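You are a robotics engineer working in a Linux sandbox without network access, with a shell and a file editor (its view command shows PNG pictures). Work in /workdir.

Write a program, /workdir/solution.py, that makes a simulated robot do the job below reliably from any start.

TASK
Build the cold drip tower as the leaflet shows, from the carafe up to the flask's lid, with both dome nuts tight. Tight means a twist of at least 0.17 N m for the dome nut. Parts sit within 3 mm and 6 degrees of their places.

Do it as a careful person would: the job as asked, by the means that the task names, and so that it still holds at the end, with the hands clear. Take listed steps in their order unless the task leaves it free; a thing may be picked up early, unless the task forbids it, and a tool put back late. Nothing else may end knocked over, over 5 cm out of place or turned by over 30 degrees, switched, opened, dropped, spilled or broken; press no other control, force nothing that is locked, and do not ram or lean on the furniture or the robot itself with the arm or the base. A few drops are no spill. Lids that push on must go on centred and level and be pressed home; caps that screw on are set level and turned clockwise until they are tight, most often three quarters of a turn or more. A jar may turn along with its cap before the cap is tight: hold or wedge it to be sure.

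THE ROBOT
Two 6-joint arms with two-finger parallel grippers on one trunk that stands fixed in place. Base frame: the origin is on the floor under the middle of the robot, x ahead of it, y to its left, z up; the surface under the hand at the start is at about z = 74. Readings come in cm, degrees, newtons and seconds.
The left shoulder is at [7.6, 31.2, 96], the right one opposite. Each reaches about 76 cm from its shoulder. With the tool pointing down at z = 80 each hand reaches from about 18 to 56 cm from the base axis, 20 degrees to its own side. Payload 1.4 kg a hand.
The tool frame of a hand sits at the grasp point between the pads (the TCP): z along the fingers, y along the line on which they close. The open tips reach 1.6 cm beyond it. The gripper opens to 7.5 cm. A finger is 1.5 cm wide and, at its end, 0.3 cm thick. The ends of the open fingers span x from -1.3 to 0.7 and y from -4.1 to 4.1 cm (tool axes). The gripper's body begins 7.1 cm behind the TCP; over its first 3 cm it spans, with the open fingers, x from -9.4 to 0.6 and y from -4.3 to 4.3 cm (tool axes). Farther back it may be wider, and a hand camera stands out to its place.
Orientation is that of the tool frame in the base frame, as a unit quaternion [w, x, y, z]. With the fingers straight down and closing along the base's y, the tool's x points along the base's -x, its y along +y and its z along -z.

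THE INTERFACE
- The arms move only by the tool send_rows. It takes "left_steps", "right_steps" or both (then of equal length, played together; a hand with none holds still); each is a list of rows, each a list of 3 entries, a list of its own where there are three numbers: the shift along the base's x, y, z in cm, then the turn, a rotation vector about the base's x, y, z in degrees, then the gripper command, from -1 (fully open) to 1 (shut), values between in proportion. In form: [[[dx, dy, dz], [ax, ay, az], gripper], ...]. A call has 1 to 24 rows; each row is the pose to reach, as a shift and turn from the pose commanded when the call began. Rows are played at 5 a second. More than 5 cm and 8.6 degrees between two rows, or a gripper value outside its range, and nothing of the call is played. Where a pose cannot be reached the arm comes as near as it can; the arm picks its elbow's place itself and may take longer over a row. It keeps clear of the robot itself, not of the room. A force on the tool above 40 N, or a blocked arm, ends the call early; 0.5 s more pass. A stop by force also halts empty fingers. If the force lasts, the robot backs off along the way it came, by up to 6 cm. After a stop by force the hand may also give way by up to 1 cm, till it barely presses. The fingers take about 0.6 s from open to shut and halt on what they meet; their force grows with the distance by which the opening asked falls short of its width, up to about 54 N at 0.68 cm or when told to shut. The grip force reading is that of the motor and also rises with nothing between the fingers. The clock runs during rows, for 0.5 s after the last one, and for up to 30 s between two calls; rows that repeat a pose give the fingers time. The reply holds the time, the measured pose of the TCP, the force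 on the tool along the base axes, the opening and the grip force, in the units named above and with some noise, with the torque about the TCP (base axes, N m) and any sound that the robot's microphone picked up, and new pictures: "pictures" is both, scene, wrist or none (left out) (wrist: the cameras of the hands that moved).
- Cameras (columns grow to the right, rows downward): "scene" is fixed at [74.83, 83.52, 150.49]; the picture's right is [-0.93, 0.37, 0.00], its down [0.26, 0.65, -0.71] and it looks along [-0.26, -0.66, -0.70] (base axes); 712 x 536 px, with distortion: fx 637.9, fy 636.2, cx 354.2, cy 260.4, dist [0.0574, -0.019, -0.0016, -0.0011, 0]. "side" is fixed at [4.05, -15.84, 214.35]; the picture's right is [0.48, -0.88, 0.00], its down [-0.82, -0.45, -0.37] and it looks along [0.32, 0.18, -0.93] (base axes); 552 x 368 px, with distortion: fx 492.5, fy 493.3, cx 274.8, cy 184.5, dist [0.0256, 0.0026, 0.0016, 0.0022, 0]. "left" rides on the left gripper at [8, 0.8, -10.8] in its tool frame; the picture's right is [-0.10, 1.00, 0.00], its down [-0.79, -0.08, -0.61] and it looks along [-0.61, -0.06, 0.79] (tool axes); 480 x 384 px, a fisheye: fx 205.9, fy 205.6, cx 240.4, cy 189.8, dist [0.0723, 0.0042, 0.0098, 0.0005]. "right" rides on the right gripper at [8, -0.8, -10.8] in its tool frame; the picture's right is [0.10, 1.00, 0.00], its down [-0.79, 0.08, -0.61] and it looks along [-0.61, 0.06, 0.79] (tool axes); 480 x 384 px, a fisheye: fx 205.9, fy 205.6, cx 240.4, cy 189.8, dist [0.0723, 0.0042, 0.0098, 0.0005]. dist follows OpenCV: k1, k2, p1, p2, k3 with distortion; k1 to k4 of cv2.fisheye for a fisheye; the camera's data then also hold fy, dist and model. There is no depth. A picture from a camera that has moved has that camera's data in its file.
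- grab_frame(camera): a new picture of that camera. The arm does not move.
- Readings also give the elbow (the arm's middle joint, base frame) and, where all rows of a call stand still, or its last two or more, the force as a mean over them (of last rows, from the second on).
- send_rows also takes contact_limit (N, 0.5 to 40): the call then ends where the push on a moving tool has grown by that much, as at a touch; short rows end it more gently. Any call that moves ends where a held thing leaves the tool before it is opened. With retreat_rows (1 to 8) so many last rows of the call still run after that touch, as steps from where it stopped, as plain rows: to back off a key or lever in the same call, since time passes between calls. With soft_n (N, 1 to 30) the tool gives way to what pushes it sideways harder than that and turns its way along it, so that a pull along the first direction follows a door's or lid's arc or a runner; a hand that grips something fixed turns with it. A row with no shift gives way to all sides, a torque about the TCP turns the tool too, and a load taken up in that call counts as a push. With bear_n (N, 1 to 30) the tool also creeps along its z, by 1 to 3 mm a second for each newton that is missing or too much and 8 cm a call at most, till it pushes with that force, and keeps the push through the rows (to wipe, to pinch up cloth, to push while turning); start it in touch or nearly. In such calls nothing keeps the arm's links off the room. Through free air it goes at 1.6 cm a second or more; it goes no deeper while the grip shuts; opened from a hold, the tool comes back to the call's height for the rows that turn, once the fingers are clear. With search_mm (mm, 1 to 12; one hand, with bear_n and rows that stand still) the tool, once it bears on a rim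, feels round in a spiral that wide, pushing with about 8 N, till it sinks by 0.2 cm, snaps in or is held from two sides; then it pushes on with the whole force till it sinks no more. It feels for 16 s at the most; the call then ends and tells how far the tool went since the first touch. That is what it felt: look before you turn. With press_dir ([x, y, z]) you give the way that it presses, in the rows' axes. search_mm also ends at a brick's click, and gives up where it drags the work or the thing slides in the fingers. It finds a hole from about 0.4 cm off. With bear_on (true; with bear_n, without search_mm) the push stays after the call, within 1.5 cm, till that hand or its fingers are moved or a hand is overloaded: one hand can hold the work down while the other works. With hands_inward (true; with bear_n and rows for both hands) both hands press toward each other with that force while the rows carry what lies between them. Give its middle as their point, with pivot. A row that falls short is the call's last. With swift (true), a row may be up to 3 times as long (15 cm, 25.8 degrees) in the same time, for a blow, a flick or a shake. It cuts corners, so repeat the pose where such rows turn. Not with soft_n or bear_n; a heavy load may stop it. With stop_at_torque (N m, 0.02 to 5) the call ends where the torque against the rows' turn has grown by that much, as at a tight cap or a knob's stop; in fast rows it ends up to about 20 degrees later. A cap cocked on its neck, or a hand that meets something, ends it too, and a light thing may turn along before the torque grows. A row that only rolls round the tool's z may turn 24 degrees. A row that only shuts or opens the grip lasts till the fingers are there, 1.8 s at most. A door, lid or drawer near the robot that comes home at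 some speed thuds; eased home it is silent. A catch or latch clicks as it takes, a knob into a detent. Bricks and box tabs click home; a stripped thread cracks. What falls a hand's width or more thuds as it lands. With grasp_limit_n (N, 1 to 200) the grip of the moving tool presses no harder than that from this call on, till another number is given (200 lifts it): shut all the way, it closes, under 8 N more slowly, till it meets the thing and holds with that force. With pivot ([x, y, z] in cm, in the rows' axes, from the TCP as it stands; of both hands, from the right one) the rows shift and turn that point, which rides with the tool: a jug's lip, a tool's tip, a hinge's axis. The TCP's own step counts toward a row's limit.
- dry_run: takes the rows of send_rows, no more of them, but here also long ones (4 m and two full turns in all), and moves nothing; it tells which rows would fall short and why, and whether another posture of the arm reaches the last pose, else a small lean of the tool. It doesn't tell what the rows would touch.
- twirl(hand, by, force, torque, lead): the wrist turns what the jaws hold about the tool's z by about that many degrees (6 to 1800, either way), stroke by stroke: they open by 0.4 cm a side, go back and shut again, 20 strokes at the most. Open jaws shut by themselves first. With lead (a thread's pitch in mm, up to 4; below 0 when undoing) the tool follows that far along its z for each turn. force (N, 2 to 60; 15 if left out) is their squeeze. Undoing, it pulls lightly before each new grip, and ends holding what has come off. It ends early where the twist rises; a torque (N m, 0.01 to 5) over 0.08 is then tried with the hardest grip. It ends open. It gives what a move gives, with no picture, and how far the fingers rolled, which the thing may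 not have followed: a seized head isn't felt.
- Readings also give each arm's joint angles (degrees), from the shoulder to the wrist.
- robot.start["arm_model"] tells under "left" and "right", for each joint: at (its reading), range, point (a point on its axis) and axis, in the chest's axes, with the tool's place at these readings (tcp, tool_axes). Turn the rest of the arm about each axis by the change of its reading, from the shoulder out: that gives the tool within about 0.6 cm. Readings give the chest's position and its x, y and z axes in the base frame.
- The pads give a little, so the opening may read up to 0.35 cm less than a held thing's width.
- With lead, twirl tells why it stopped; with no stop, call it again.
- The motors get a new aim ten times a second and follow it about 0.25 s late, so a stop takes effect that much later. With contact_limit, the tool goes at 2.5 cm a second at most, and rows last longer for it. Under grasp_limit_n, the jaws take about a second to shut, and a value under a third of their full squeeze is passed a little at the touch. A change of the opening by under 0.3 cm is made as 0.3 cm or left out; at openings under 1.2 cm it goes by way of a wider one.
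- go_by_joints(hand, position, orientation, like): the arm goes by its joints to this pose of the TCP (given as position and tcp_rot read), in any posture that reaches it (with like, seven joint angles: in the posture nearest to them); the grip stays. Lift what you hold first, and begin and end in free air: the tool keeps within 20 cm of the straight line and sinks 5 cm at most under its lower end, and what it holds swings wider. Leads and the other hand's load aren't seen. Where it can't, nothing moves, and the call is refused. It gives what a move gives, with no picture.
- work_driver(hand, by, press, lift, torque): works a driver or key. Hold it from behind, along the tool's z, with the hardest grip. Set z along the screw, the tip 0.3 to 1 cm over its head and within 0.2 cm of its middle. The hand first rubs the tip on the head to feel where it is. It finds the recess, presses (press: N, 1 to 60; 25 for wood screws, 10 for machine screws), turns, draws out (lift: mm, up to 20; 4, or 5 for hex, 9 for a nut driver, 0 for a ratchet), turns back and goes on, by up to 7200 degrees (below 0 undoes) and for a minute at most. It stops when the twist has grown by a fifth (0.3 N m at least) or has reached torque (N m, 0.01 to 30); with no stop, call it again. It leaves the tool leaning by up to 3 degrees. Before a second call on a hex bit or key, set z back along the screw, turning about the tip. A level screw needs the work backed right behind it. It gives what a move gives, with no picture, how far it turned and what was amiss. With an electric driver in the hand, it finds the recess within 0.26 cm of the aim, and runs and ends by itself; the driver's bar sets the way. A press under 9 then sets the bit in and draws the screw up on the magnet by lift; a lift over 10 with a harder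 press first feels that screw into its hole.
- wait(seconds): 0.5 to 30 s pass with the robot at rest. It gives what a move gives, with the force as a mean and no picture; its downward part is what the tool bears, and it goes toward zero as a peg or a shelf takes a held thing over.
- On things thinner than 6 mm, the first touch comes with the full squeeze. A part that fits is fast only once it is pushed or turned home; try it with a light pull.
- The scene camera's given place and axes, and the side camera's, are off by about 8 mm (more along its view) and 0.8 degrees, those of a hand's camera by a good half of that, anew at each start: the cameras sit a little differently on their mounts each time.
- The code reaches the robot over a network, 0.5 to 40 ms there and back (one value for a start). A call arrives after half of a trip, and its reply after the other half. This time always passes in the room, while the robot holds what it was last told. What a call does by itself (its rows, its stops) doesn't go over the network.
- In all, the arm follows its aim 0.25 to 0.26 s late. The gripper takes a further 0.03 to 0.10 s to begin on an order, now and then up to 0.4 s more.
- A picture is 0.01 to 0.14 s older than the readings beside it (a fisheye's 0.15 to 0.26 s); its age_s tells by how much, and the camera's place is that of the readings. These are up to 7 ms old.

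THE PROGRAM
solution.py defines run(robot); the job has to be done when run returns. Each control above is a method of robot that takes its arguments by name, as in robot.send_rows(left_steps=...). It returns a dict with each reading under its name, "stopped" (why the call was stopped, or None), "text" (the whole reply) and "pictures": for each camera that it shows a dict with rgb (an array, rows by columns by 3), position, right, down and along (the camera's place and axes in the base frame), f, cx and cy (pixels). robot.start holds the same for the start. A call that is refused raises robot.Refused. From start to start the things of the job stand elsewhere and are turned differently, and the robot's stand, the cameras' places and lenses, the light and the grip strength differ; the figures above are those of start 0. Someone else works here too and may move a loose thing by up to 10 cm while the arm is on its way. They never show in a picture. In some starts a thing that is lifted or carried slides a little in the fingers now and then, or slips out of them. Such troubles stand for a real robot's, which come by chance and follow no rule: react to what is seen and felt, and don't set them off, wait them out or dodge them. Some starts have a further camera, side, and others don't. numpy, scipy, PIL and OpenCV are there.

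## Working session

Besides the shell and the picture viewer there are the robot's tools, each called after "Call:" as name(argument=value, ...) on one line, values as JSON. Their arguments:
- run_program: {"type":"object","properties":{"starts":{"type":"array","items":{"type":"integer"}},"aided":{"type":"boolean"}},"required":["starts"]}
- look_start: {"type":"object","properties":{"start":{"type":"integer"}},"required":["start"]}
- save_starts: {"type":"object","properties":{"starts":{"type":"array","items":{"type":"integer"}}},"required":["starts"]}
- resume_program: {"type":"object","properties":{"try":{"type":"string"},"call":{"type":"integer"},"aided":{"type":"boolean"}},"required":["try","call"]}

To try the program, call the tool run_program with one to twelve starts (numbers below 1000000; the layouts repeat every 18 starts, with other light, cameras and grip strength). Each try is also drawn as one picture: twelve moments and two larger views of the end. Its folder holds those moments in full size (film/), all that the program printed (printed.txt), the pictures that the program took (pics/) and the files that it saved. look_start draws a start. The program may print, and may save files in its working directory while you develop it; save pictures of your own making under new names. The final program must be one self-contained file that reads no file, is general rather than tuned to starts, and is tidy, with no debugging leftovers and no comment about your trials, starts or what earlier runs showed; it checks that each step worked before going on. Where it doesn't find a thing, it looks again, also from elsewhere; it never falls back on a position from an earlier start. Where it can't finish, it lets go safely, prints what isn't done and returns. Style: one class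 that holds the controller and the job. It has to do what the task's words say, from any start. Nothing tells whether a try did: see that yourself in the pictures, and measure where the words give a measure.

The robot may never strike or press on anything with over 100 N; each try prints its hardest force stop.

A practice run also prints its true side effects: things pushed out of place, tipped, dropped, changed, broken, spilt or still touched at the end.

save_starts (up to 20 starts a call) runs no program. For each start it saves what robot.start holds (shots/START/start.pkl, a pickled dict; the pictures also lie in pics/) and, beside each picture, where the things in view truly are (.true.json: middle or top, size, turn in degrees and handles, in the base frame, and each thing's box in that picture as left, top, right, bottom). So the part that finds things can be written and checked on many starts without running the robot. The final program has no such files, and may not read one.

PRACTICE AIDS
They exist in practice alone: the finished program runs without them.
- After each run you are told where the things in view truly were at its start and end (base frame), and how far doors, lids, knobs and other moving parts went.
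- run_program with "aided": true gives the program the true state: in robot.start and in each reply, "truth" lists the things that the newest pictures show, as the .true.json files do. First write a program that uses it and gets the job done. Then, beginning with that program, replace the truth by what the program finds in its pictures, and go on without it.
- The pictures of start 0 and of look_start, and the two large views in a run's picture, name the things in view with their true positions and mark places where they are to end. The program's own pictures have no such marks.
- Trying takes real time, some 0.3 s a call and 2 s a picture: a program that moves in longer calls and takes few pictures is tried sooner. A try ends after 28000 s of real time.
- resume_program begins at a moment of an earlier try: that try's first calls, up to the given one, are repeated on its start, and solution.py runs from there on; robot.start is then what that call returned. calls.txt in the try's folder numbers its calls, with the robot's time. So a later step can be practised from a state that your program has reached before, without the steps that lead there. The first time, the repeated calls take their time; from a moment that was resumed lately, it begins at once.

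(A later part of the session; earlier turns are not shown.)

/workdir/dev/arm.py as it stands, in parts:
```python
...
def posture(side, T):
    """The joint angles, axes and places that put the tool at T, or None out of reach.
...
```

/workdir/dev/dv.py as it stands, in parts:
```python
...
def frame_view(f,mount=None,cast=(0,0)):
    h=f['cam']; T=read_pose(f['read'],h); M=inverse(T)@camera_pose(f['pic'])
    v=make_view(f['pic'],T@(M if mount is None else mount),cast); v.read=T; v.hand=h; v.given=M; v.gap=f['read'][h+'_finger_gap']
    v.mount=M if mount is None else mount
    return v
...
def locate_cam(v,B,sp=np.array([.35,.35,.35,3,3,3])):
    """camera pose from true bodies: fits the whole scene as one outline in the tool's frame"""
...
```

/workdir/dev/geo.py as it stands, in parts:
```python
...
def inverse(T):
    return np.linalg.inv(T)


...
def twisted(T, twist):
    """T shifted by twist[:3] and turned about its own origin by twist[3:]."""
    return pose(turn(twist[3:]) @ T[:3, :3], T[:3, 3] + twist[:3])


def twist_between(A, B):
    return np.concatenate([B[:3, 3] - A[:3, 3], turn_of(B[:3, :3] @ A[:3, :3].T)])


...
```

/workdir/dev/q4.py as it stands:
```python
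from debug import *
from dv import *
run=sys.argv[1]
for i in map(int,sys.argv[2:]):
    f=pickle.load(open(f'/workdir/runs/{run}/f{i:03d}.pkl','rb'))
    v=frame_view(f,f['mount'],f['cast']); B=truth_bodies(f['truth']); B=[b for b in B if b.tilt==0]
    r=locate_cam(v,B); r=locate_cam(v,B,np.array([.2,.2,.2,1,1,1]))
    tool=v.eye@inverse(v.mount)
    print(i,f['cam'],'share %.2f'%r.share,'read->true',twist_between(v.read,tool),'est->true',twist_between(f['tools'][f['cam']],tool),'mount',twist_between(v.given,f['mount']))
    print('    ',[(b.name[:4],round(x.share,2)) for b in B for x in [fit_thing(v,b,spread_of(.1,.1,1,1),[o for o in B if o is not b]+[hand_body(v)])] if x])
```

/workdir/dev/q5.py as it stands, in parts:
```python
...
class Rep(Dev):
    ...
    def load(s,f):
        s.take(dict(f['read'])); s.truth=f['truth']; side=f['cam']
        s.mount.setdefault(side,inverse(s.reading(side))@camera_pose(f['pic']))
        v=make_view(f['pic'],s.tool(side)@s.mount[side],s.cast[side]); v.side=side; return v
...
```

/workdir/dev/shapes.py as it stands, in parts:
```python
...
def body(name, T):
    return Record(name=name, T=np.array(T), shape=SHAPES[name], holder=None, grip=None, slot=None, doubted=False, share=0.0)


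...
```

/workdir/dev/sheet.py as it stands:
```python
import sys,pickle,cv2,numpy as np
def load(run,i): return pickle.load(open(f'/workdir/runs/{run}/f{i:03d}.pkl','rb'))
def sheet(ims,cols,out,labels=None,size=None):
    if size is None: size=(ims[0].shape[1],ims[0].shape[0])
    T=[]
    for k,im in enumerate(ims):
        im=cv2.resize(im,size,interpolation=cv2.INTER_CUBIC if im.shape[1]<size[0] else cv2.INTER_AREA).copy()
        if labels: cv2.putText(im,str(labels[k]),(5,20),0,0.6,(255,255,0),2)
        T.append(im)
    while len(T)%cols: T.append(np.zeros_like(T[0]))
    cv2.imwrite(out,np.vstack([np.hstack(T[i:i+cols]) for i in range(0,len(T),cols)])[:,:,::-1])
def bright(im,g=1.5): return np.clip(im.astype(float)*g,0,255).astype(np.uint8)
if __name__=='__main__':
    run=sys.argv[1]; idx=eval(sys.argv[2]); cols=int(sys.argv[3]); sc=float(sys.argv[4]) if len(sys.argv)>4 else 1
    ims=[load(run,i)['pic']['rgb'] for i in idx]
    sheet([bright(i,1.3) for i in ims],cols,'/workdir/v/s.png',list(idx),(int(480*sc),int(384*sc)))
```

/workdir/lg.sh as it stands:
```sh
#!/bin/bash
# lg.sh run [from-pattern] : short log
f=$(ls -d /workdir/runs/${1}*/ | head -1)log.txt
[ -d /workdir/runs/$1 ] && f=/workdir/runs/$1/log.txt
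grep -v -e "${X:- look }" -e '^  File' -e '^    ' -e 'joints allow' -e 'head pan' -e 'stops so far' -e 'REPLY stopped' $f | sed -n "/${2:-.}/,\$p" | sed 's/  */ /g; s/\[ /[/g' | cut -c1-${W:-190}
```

View /workdir/v/s.png

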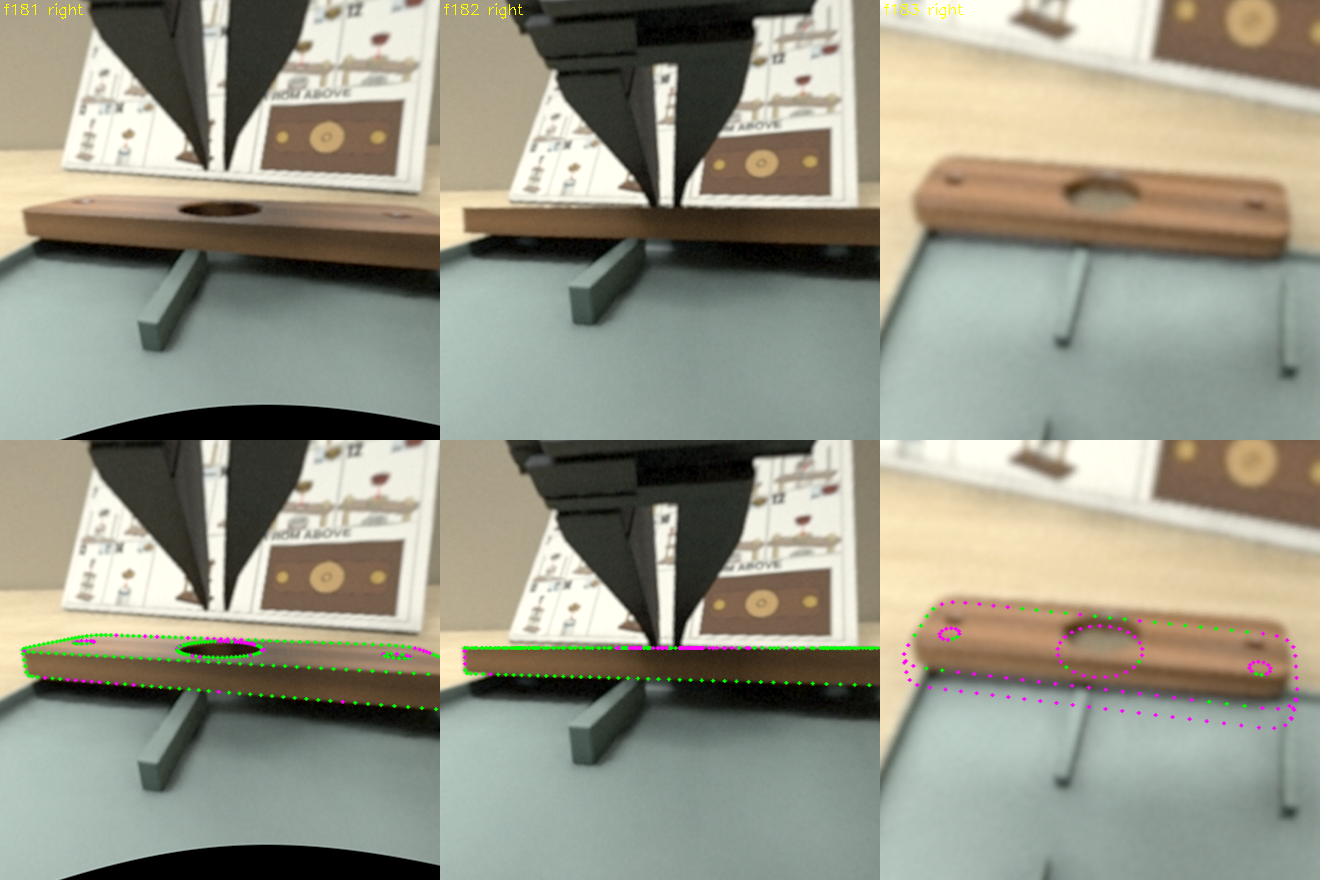

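```bash
cd /workdir; X=xxxx W=260 ./lg.sh 050_start34 | sed -n 9,22p; grep -B5 -A3 "CUT.*40 N" runs/050_start43/log.txt | cut -c1-170 | sed 's/  */ /g'; cd dev; python3 show.py 050_start31 all 0 252 253; cp ../v/s.png ../v/s1.png; python3 show.py 050_start34 all 0 4 5
```

```text
[6 8s] f3 find l ['lid'] lid:0.91/1.0/89 lid err[0.13 0. 0.03] lean 0.0/0
[8 13s] f3 look r base:0.85/0.8/136 flas:0.87/0.6/37 
[8 13s] f4 find r ['tray'] tray:0.82/0.8/80 tray [33.75 -24.24] 88
[8 13s] f4 find r ['shelf', 'shelf'] shel:0.96/1.0/135 shel:0.95/1.0/124 shelf err[0.11 -0.03 -0.07] lean 19.5/19 | shelf err[0.4 0.01 -0.32] lean 1.5/2
[8 13s] f4 find r ['spacer', 'spacer'] spac:0.96/0.9/56 spac:1.00/1.0/64 spacer err[-0.2 -0.08 0.04] lean 0.5/0 | spacer err[-6.46 3.27 0.04] lean 4.1/0
[8 13s] f4 find r ['valve'] valv:0.91/1.0/56 valve err[-0.15 -0.05 -0.01] lean 0.1/0
[8 13s] f4 find r ['nut', 'nut'] nut:1.00/1.0/40 nut:0.85/1.0/40 nut err[-0.11 0.07 -0.02] lean 0.0/0 | nut err[9.38 -5.34 -0.08] lean 1.1/0
[8 13s] == saved survey
[8 13s] FIND AGAIN carafe [43.26 48.29 74.39]
[10 17s] f4 look l flas:0.94/0.7/100 beak:0.80/0.6/91 lid:-? filt:1.00/1.0/32 
[10 17s] TRUTH elsewhere spacer [27.6, -34.0, 79.6] tilt 0 yaw -92.0
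[10 17s] TRUTH elsewhere nut [22.0, -31.4, 75.6] tilt 0 yaw 88.0
[10 17s] base moved False [39.92 7.88 74.02]
[10 17s] == saved 0
[137 198s] miss [-0.2 0.03 -0.07 0.98 3.45 -0. ] true [ 0.09 -0. 0.01] 0 F [1.4, -1.3, 1.0] lag [-0.01 -0.06 0.21] gap 6.4
[137 198s] == saved 2
[137 198s] pick shelf right az 28 tilt 30 worst 1.4 [ 56.51 -23.29 75.48]
[139 204s] f51 look r spac:0.98/0.9/20 valv:0.82/1.0/196 spac:0.98/0.9/98 shel:0.78/0.9/100 shel:0.85/0.9/268 err[ 0.37 -0.33 -0.12] lean 0.2/0
[143 207s] f52 look r valv:0.81/1.0/204 spac:1.00/0.9/82 shel:0.72/0.9/80 cara:-? shel:0.83/0.8/252 err[ 0.36 -0.35 -0.11] lean 0.2/0
[145 209s] CUT stopped in row 1 (right hand): the force on the tool passed its limit at 40 N (the readings are from after the stop); the commanded pose is now the measure
[148 217s] f53 look r spac:0.98/0.8/23 valv:0.77/1.0/196 spac:0.99/0.9/106 shel:0.67/0.9/68 shel*:0.85/0.9/238 err[ 0.3 -0.37 -0.09] lean 1.2/1
[148 217s] gap 2.37 grip moved [-0.12 -0.01 -0.01 0.39 -0.08 0.28]
[148 217s] seat shelf
```

View /workdir/v/s1.png

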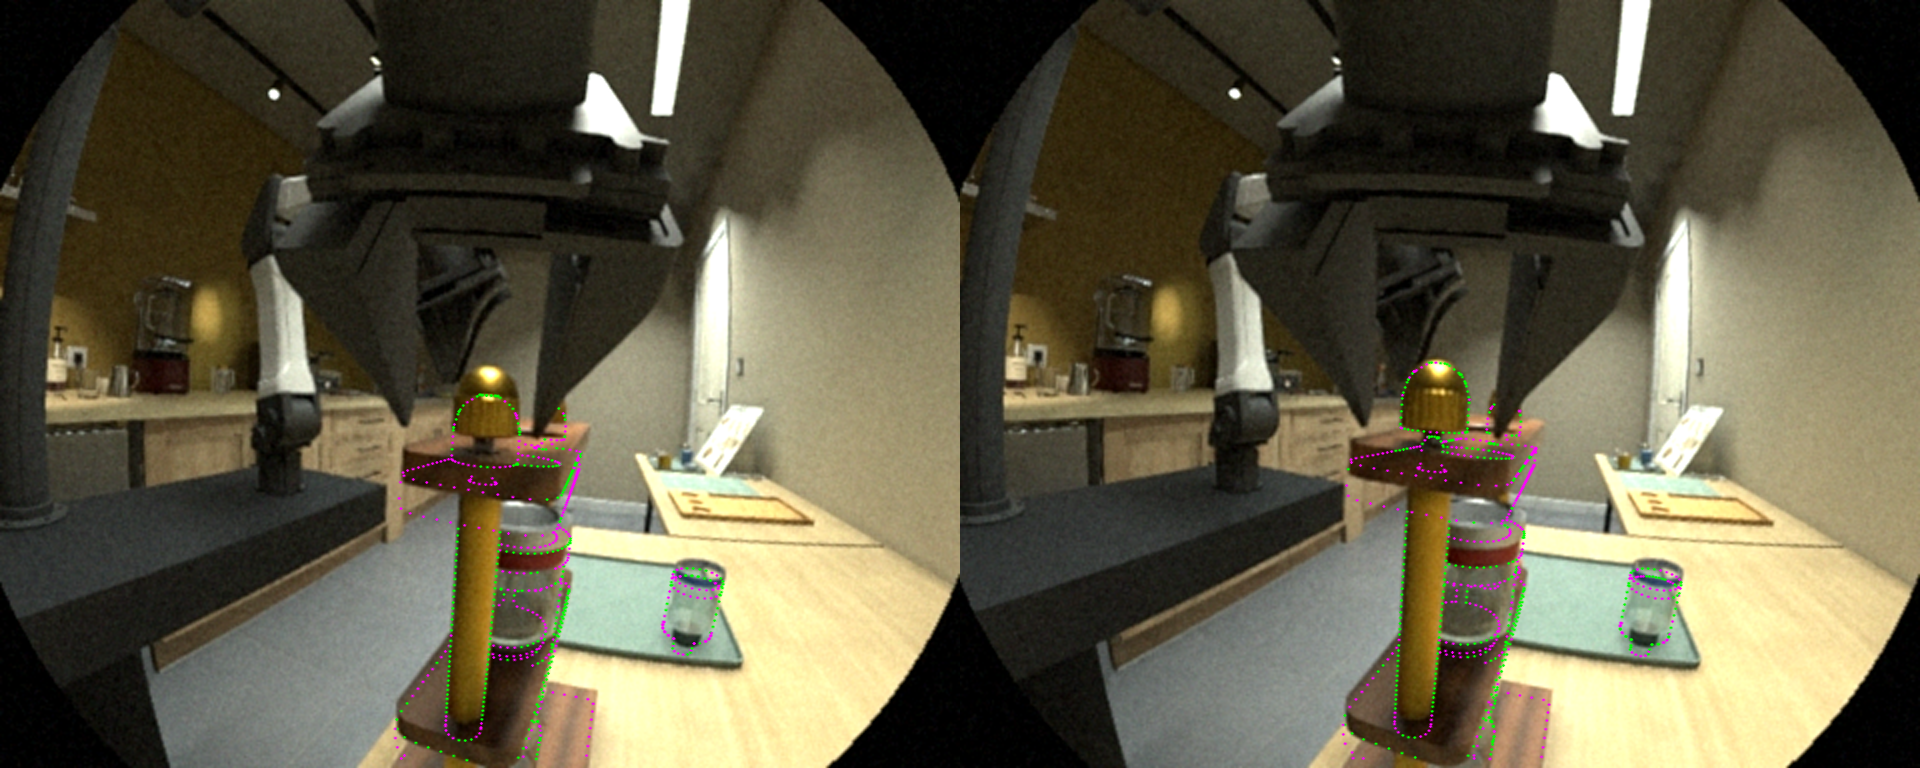

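View /workdir/v/s.png

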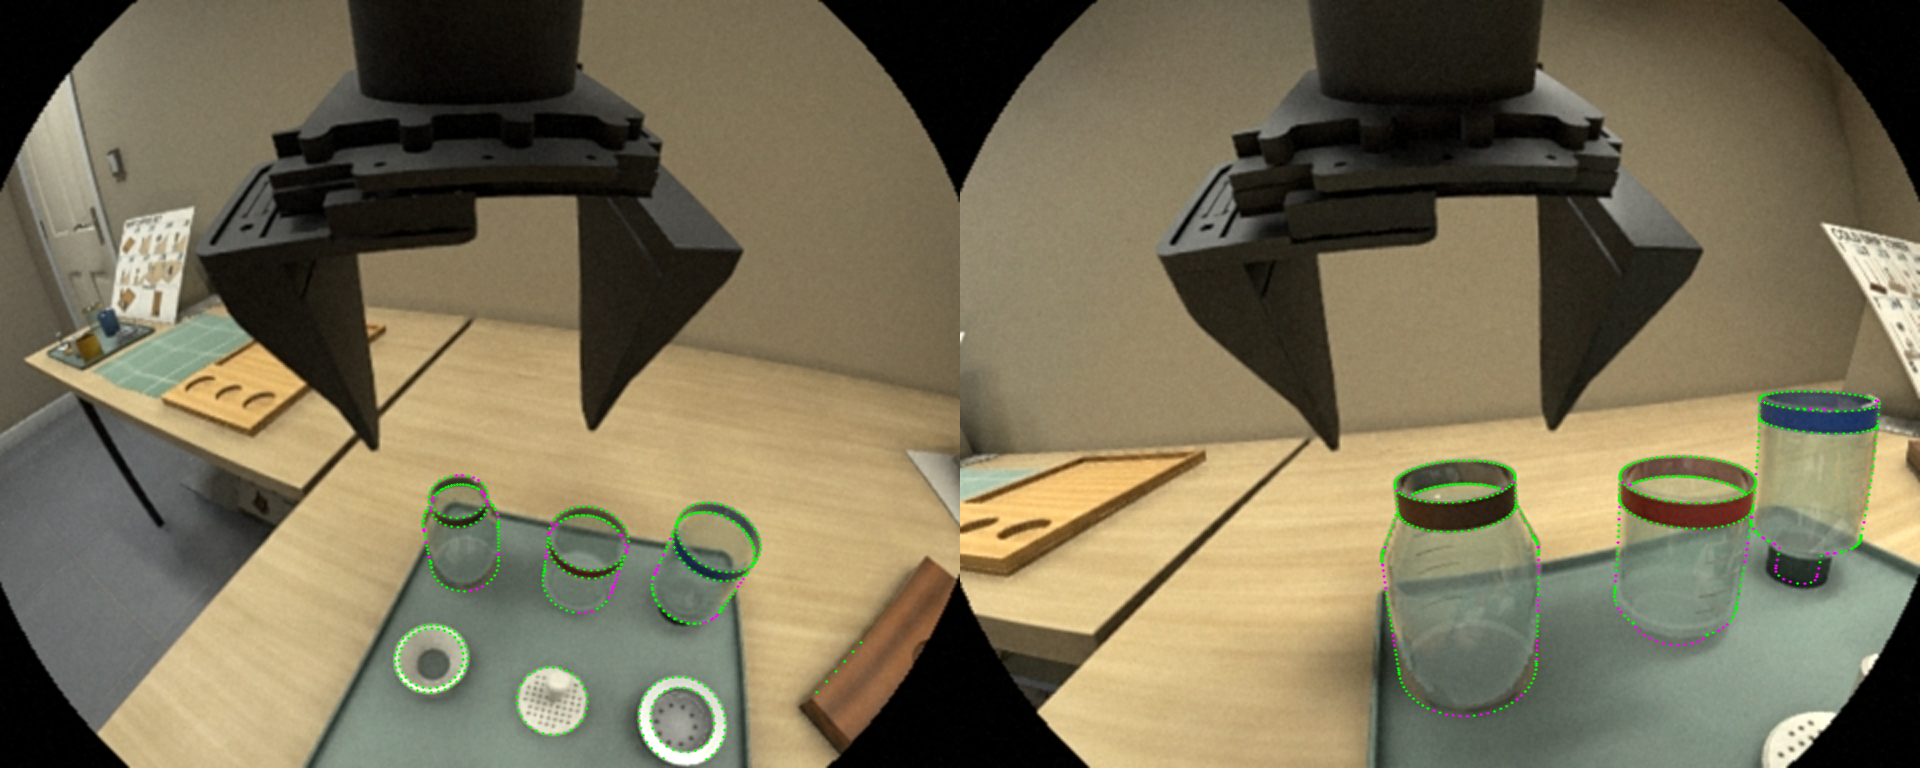

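```bash
cd /workdir/dev; X=xxxx W=150 ../lg.sh 050_start31 | grep -E " f2(4[0-9]|5[0-9]) |pick nut|seat nut" | cut -c1-150; sed -i 's/^    print(.    .,\[(b.name.*$//' q4.py; python3 q4.py 050_start31 243 245 247 248 249 250 251 252 253 254 255 256| sed 's/mount.*//; s/  */ /g';  python3 show.py 050_start34 all 0 3 3
```

```text
[440 581s] pick nut left az -27 tilt 36 worst 2.1 [43.39 -9.14 74.4 ]
[450 598s] seat nut
[567 768s] pick nut right az 5 tilt 36 worst 2.1 [42.53 -24.24 74.38]
[576 780s] seat nut
[586 793s] f240 look r shel:0.89/0.8/187 spac:0.91/1.0/69 shel:0.83/0.9/99 beak:0.89/0.8/52 base:0.86/0.7/76 nut*:0.87/0.8/65 err[0.21 0.4 0.08] lean 
[587 793s] f241 look l shel:0.88/0.8/162 shel:0.77/0.8/38 spac:1.00/1.0/27 beak:0.96/0.7/43 base:-? nut*:0.94/0.7/17 err[0.2 0.39 0.09] lean 1.5/2
[589 794s] f242 look r shel:0.86/0.9/188 spac:0.93/1.0/69 shel:0.86/0.9/99 beak:0.89/0.8/53 base:0.84/0.7/77 nut*:0.90/0.8/65 err[0.16 0.38 0.14] lean
[590 794s] f243 look l shel:0.90/0.8/160 shel:0.82/0.8/37 spac:1.00/1.0/26 beak:0.91/0.7/43 base:0.50/0.5/15? nut*:0.88/0.8/17 err[0.16 0.38 0.14] lea
[592 796s] f244 look r shel:0.83/0.9/187 spac:0.88/1.0/67 shel:0.86/0.9/99 beak:0.85/0.8/53 base:0.82/0.6/77 nut*:0.95/0.9/64 err[0.16 0.44 0.06] lean
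[593 796s] f245 look l shel:0.87/0.8/162 shel:0.79/0.8/37 spac:1.00/1.0/26 beak:0.96/0.7/43 base:0.61/0.4/19 nut*:0.80/0.8/15 err[0.13 0.41 0.08] lean
[595 797s] f246 look r shel:0.86/0.9/187 spac:0.89/1.0/67 shel:0.87/0.9/98 beak:0.92/0.8/51 base:0.82/0.7/79 nut*:0.84/0.8/65 err[0.1 0.34 0.12] lean 
[596 797s] f247 look l shel:0.87/0.8/162 shel:0.84/0.8/37 spac:1.00/1.0/26 beak:0.95/0.8/43 base:0.54/0.6/28? nut*:1.00/0.7/15 err[0.1 0.33 0.12] lean
[598 799s] f248 look r shel:0.83/0.8/190 spac:0.82/1.0/72 shel:0.82/0.9/100 beak:0.92/0.8/56 base:0.84/0.7/73 nut*:0.88/0.7/65 err[0.12 0.42 0.09] lea
[599 799s] f249 look l shel:0.86/0.8/159 shel:0.84/0.8/37 spac:1.00/1.0/26 beak:0.91/0.7/43 base:-? nut*:0.94/0.8/17 err[0.09 0.39 0.1 ] lean 1.4/0
[604 807s] f250 look r shel:0.71/0.8/88 spac:0.91/1.0/85 shel:0.74/0.7/97 beak:0.93/0.9/20 base:0.92/0.9/19 nut:0.86/0.9/58 err[0.07 0.38 0.22] lean 0
[608 814s] f251 look r shel:0.64/0.8/104 spac:0.99/1.0/87 shel:0.70/0.7/96 beak:0.92/0.9/21 base:0.92/0.8/20 nut:0.87/0.9/56 err[0.07 0.37 0.21] lean 
[614 824s] f252 look r shel:0.46/0.7/157? spac:0.84/0.9/43 shel:0.69/0.7/81 beak:0.61/0.5/29 base:0.52/0.7/17? nut:0.58/0.7/62 err[0.08 0.38 0.26] lea
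[618 831s] f253 look r shel:0.58/0.7/93? spac:0.85/0.9/61 shel:0.58/0.7/86 beak:0.61/0.6/34 base:0.54/0.7/16? nut:0.70/0.9/70 err[-0.01 0.49 0.92] lea
[623 838s] pick nut left az -39 tilt 37 worst 3.0 [44.41 1.16 101.93]
[627 848s] f254 look l shel:0.84/0.9/170 shel:0.82/0.9/28 base:-? spac:0.86/0.9/45 nut:0.93/0.9/84 err[-0.13 0.63 0.33] lean 2.9/0
[629 850s] f255 look l shel:0.76/0.8/193 shel:0.92/0.9/35 base:-? beak:0.83/0.7/31 nut:0.95/0.9/74 err[-0. 0.48 0.2 ] lean 1.3/0
[636 857s] f256 look l shel:0.71/0.8/193 shel:0.82/0.9/54 base:0.84/0.6/18 spac:0.90/0.9/56 nut*:0.88/0.6/71 err[0.53 0.41 0.14] lean 4.4/1
[636 857s] seat nut
[639 864s] f257 look l shel:0.72/0.8/193 shel:0.67/0.8/63 spac:0.93/0.9/33 beak:0.81/0.8/80 base:0.83/0.5/17 nut*:0.88/0.6/64 err[0.91 0.38 0.05] lean
[640 864s] f258 look r shel:0.66/0.8/103 shel:0.64/0.7/81? spac:0.80/0.9/46 beak:0.97/0.6/20 base:0.32/0.4/26? nut*:1.00/0.8/24 err[0.8 0.46 0.07] lea
[643 867s] f259 look l shel:0.77/0.9/192 shel:0.86/0.9/53 spac:0.92/0.9/53 beak:0.88/0.8/59 base:0.67/0.5/17 nut*:0.93/0.7/72 err[0.9 0.63 0.15] lean 
243 left share 0.84 read->true [-0.17 0.3 -0.51 -0.51 1.87 0.97] est->true [-0.16 -0.39 -0.04 0.06 -0.22 -0.1 ] 
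245 left share 0.85 read->true [-0.17 0.3 -0.51 -0.52 1.86 0.97] est->true [-0.15 -0.39 -0.05 0.04 -0.22 -0.08] 
247 left share 0.84 read->true [-0.16 0.29 -0.51 -0.53 1.86 0.96] est->true [-0.13 -0.39 -0.05 0.02 -0.21 -0.09] 
248 right share 0.77 read->true [ 0.23 -1.4 -1.18 -2.54 4.72 -2.33] est->true [-0.15 -0.34 0.04 -0.05 -0.15 0.23] 
249 left share 0.85 read->true [-0.15 0.29 -0.52 -0.52 1.86 0.95] est->true [-0.12 -0.4 -0.06 0.02 -0.19 -0.09] 
250 right share 0.46 read->true [ 0.05 -1.01 0.01 -6.34 6.47 -1.73] est->true [-0.16 0.12 1.42 -2.53 -0.52 0.53] 
251 right share 0.52 read->true [-0.2 -0.63 -0.64 -5.62 6.53 -2.05] est->true [-0.36 0.56 0.73 -2.14 -0.8 0.2 ] 
252 right share 0.40 read->true [-0.27 -0.99 -0.35 -3.4 8.64 -4.5 ] est->true [-0.13 0.21 0.68 0.6 0.76 -2.23] 
253 right share 0.44 read->true [-0.22 -0.87 -0.28 -6.91 6.41 -1.62] est->true [-0.16 0.14 0.62 -3.45 -0.75 0.95] 
254 left share 0.88 read->true [-0.03 0.45 -0.56 0.37 1.78 1.4 ] est->true [-0.05 -0.48 -0.21 0.05 -0.22 -0. ] 
255 left share 0.83 read->true [ 0.02 0.5 -0.54 0.53 1.93 1.47] est->true [-0. -0.46 -0.19 0.26 -0.04 0.01] 
256 left share 0.98 read->true [-0.08 0.23 -0.02 1.71 0.78 -0.87] est->true [-0.42 -0.48 0.52 1.01 -0.91 -3.52] 
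```

View /workdir/v/s.png

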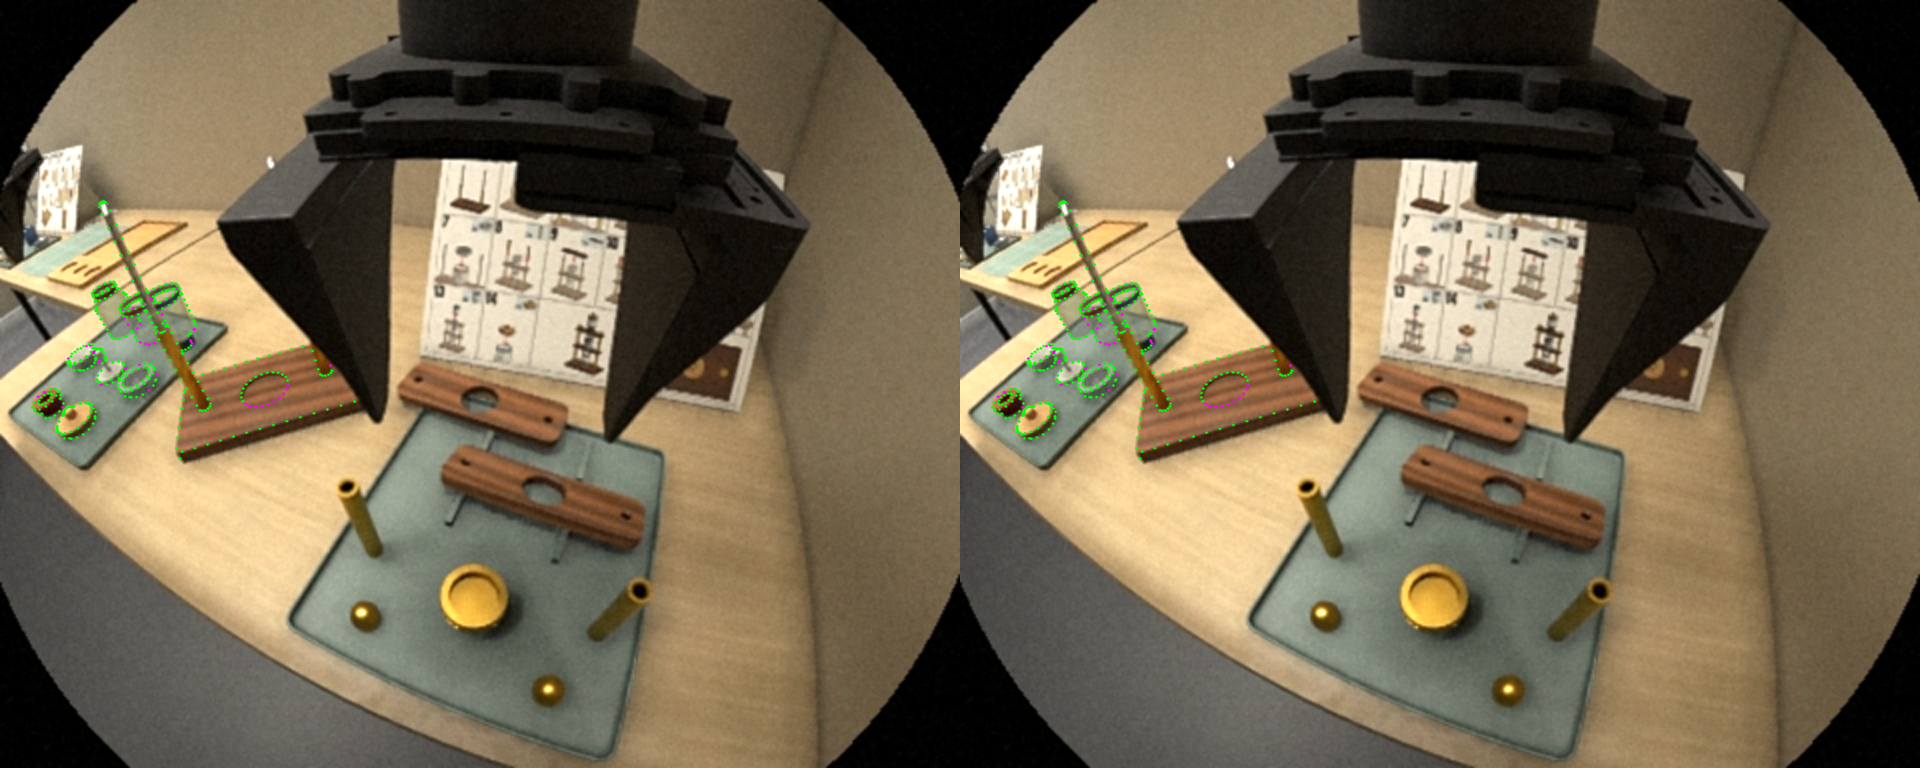

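```bash
cd /workdir/dev; cat > q4.py <<'E'
from debug import *
from dv import *
run=sys.argv[1]
for i in map(int,sys.argv[2:]):
    f=pickle.load(open(f'/workdir/runs/{run}/f{i:03d}.pkl','rb'))
    v=frame_view(f,f['mount'],f['cast']); B=[body(n,T) for n,T,h in f['things'] if n not in('tray','nut','filter') and not h]; best=None
    rs=np.random.default_rng(0)
    for k in range(10):
        v.eye=twisted(f['tools'][f['cam']],rs.standard_normal(6)*[.4,.4,.6,2,2,2]*(k>0))@f['mount']
        r=locate_cam(v,B,np.array([.4,.4,.4,2,2,2])); r=locate_cam(v,B,np.array([.2,.2,.2,1,1,1]))
        if k==0: s0=r.share
        if best is None or r.share>best[0]: best=r.share,v.eye.copy()
    tool=best[1]@inverse(v.mount)
    print(i,f['cam'],'share %.2f %.2f'%(s0,best[0]),'read->true',twist_between(v.read,tool),'est->true',twist_between(f['tools'][f['cam']],tool),'q',posture(f['cam'],v.read).angles.round())
E
python3 q4.py 050_start31 246 248 250 251 252 253 258 | sed 's/  */ /g'; grep -n "stroke" ../runs/050_start31/log.txt | grep -E "^\S*\[(59|60|61|62)[0-9] " | cut -c1-150;  grep -E "^\[(586|595|598|599) .*miss" ../runs/050_start31/log.txt | cut -c1-190
```

```text
246 right share 0.82 0.82 read->true [ 0.3 -1.06 -1.26 -2.41 5.06 -2.63] est->true [-0.01 -0.01 -0.01 0.1 0. -0.07] q [40. 24. 66. 48. -1. 1.]
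248 right share 0.78 0.79 read->true [ 0.37 -1.09 -1.21 -2.36 4.83 -2.59] est->true [-0.02 -0.03 0.01 0.12 -0.05 -0.04] q [40. 23. 70. 46. -1. 1.]
250 right share 0.74 0.75 read->true [ 0.2 -1.13 -1.43 -3.79 7.11 -2.2 ] est->true [-0.01 0. -0.02 -0.01 0.04 -0.11] q [ 27. 37. 51. 71. 51. -72.]
251 right share 0.75 0.76 read->true [ 0.08 -1.01 -1.47 -3.86 7.22 -2.12] est->true [-0.07 0.19 -0.1 -0.37 -0.16 -0.01] q [ 28. 36. 52. 70. 50. -72.]
252 right share 0.71 0.74 read->true [-0.05 -1.31 -2.04 -4.36 8.16 -2.09] est->true [ 0.1 -0.11 -1.01 -0.2 0.39 0.26] q [ 27. 36. 51. 71. 51. -72.]
253 right share 0.71 0.72 read->true [-0. -1.04 -1.77 -4.09 7.47 -2.14] est->true [ 0.06 -0.03 -0.88 -0.66 0.22 0.23] q [ 27. 37. 51. 71. 51. -72.]
258 right share 0.63 0.63 read->true [ 1.31 -0.9 -0.71 -1.76 6.63 -1.5 ] est->true [ 0.84 -0.17 -0.09 0.6 1.12 1.41] q [ 17. -2. 81. 78. 53. -72.]
462:[602 804s]      stroke az -13 tq [0.07, -0.03, 0.06] F [-1.5, -3.3, -2.3] gap 2.27 grip 18.1 h 0.77 (102.3, 116.0)
464:[606 812s]      stroke az -26 tq [0.17, -0.01, 0.04] F [-2.6, -8.3, 0.1] gap 2.25 grip 17.6 h 0.89 (102.3, 66.0)
466:[612 821s]      stroke az -26 tq [-0.02, -0.01, 0.07] F [0.8, -0.9, 0.6] gap 2.25 grip 17.8 h 0.88 (102.3, -66.0)
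468:[616 828s]      stroke az -26 tq [0.08, 0.0, 0.04] F [-1.4, -4.7, 0.1] gap 2.32 grip 18.6 h 0.82 (102.2, 166.0)
[599 799s]    miss [-0.08 -0.03 -0.77 -0.15  1.43  0.  ] true [ 0.04 -0.05  0.69] 0 F [0.3, 1.5, 2.3] lag [ 0.17 -0.09 -0.08] gap 2.28
```

```bash
cd /workdir; wc -l dev/*.py; cat go.sh lg.sh tr.sh
```

```text
    87 dev/arm.py
    14 dev/blur.py
    16 dev/cache.py
    59 dev/cam.py
    22 dev/carry1.py
   119 dev/debug.py
    14 dev/depth.py
    94 dev/dv.py
     7 dev/e1.py
     9 dev/edit.py
    22 dev/errmodel.py
    53 dev/fitfingers.py
    28 dev/fitshape.py
    27 dev/flask1.py
    28 dev/fr.py
     8 dev/fr2.py
    16 dev/fr3.py
    13 dev/fr4.py
   122 dev/geo.py
  1026 dev/job.py
   998 dev/job_048.py
   585 dev/job_v1.py
   659 dev/job_v2.py
   672 dev/job_v3.py
   894 dev/job_v4.py
   908 dev/job_v5.py
    59 dev/kin.py
    48 dev/lab.py
    34 dev/nut1.py
    11 dev/nut2.py
    13 dev/parts_view.py
   519 dev/plan.py
   258 dev/plan_v2.py
   260 dev/plan_v3.py
   455 dev/plan_v4.py
   455 dev/plan_v5.py
    18 dev/q1.py
    11 dev/q2.py
    18 dev/q3.py
    14 dev/q4.py
    37 dev/q5.py
    14 dev/q6.py
    47 dev/seal1.py
   183 dev/shapes.py
    16 dev/sheet.py
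    39 dev/shelf1.py
    23 dev/show.py
     8 dev/site1.py
    15 dev/site2.py
    24 dev/site3.py
    14 dev/site4.py
    16 dev/site5.py
     8 dev/site6.py
    18 dev/site7.py
     9 dev/t1.py
    16 dev/t10.py
    22 dev/t11.py
    24 dev/t2.py
    20 dev/t3.py
    16 dev/t4.py
    20 dev/t5.py
    12 dev/t6.py
     7 dev/t7.py
    15 dev/t8.py
    15 dev/t9.py
    23 dev/tones.py
    13 dev/top.py
   322 dev/vision.py
    34 dev/world.py
  9703 total
#!/bin/bash
# usage: go.sh [state.pkl] ['python action body']
cat > /workdir/solution.py <<EOT
import os; os.environ['OMP_NUM_THREADS']=os.environ['OPENBLAS_NUM_THREADS']='1'
import sys; sys.path.insert(0,'/workdir/dev')
import debug
from debug import *
def action(b):
    ${2:-b.build()}
def run(robot): debug.run(robot,'$1',action)
EOT
#!/bin/bash
# lg.sh run [from-pattern] : short log
f=$(ls -d /workdir/runs/${1}*/ | head -1)log.txt
[ -d /workdir/runs/$1 ] && f=/workdir/runs/$1/log.txt
grep -v -e "${X:- look }" -e '^  File' -e '^    ' -e 'joints allow' -e 'head pan' -e 'stops so far' -e 'REPLY stopped' $f | sed -n "/${2:-.}/,\$p" | sed 's/  */ /g; s/\[ /[/g' | cut -c1-${W:-190}
#!/bin/bash
# tr.sh RUN : troubles per start
for d in $(ls -d runs/${1}*); do echo "=== $d"; grep -E "TROUBLE|LOST|TRUTH|REPLY|STAND|FIND T|Traceback|Error" $d/log.txt | grep -v -e 'joints allow' -e 'head pan' -e 'stops so' | sed 's/  */ /g; s/\[ /[/g; s/RuntimeError//; s/; the commanded pose is now the measured one//; s/ < persist:[0-9]*//; s/ < add_part:[0-9]*//' | awk '{k=$0; sub(/^\[[^]]*\] /,"",k); if(k!=p)print; p=k}' | cut -c1-${W:-170} | head -${N:-14}; done
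```

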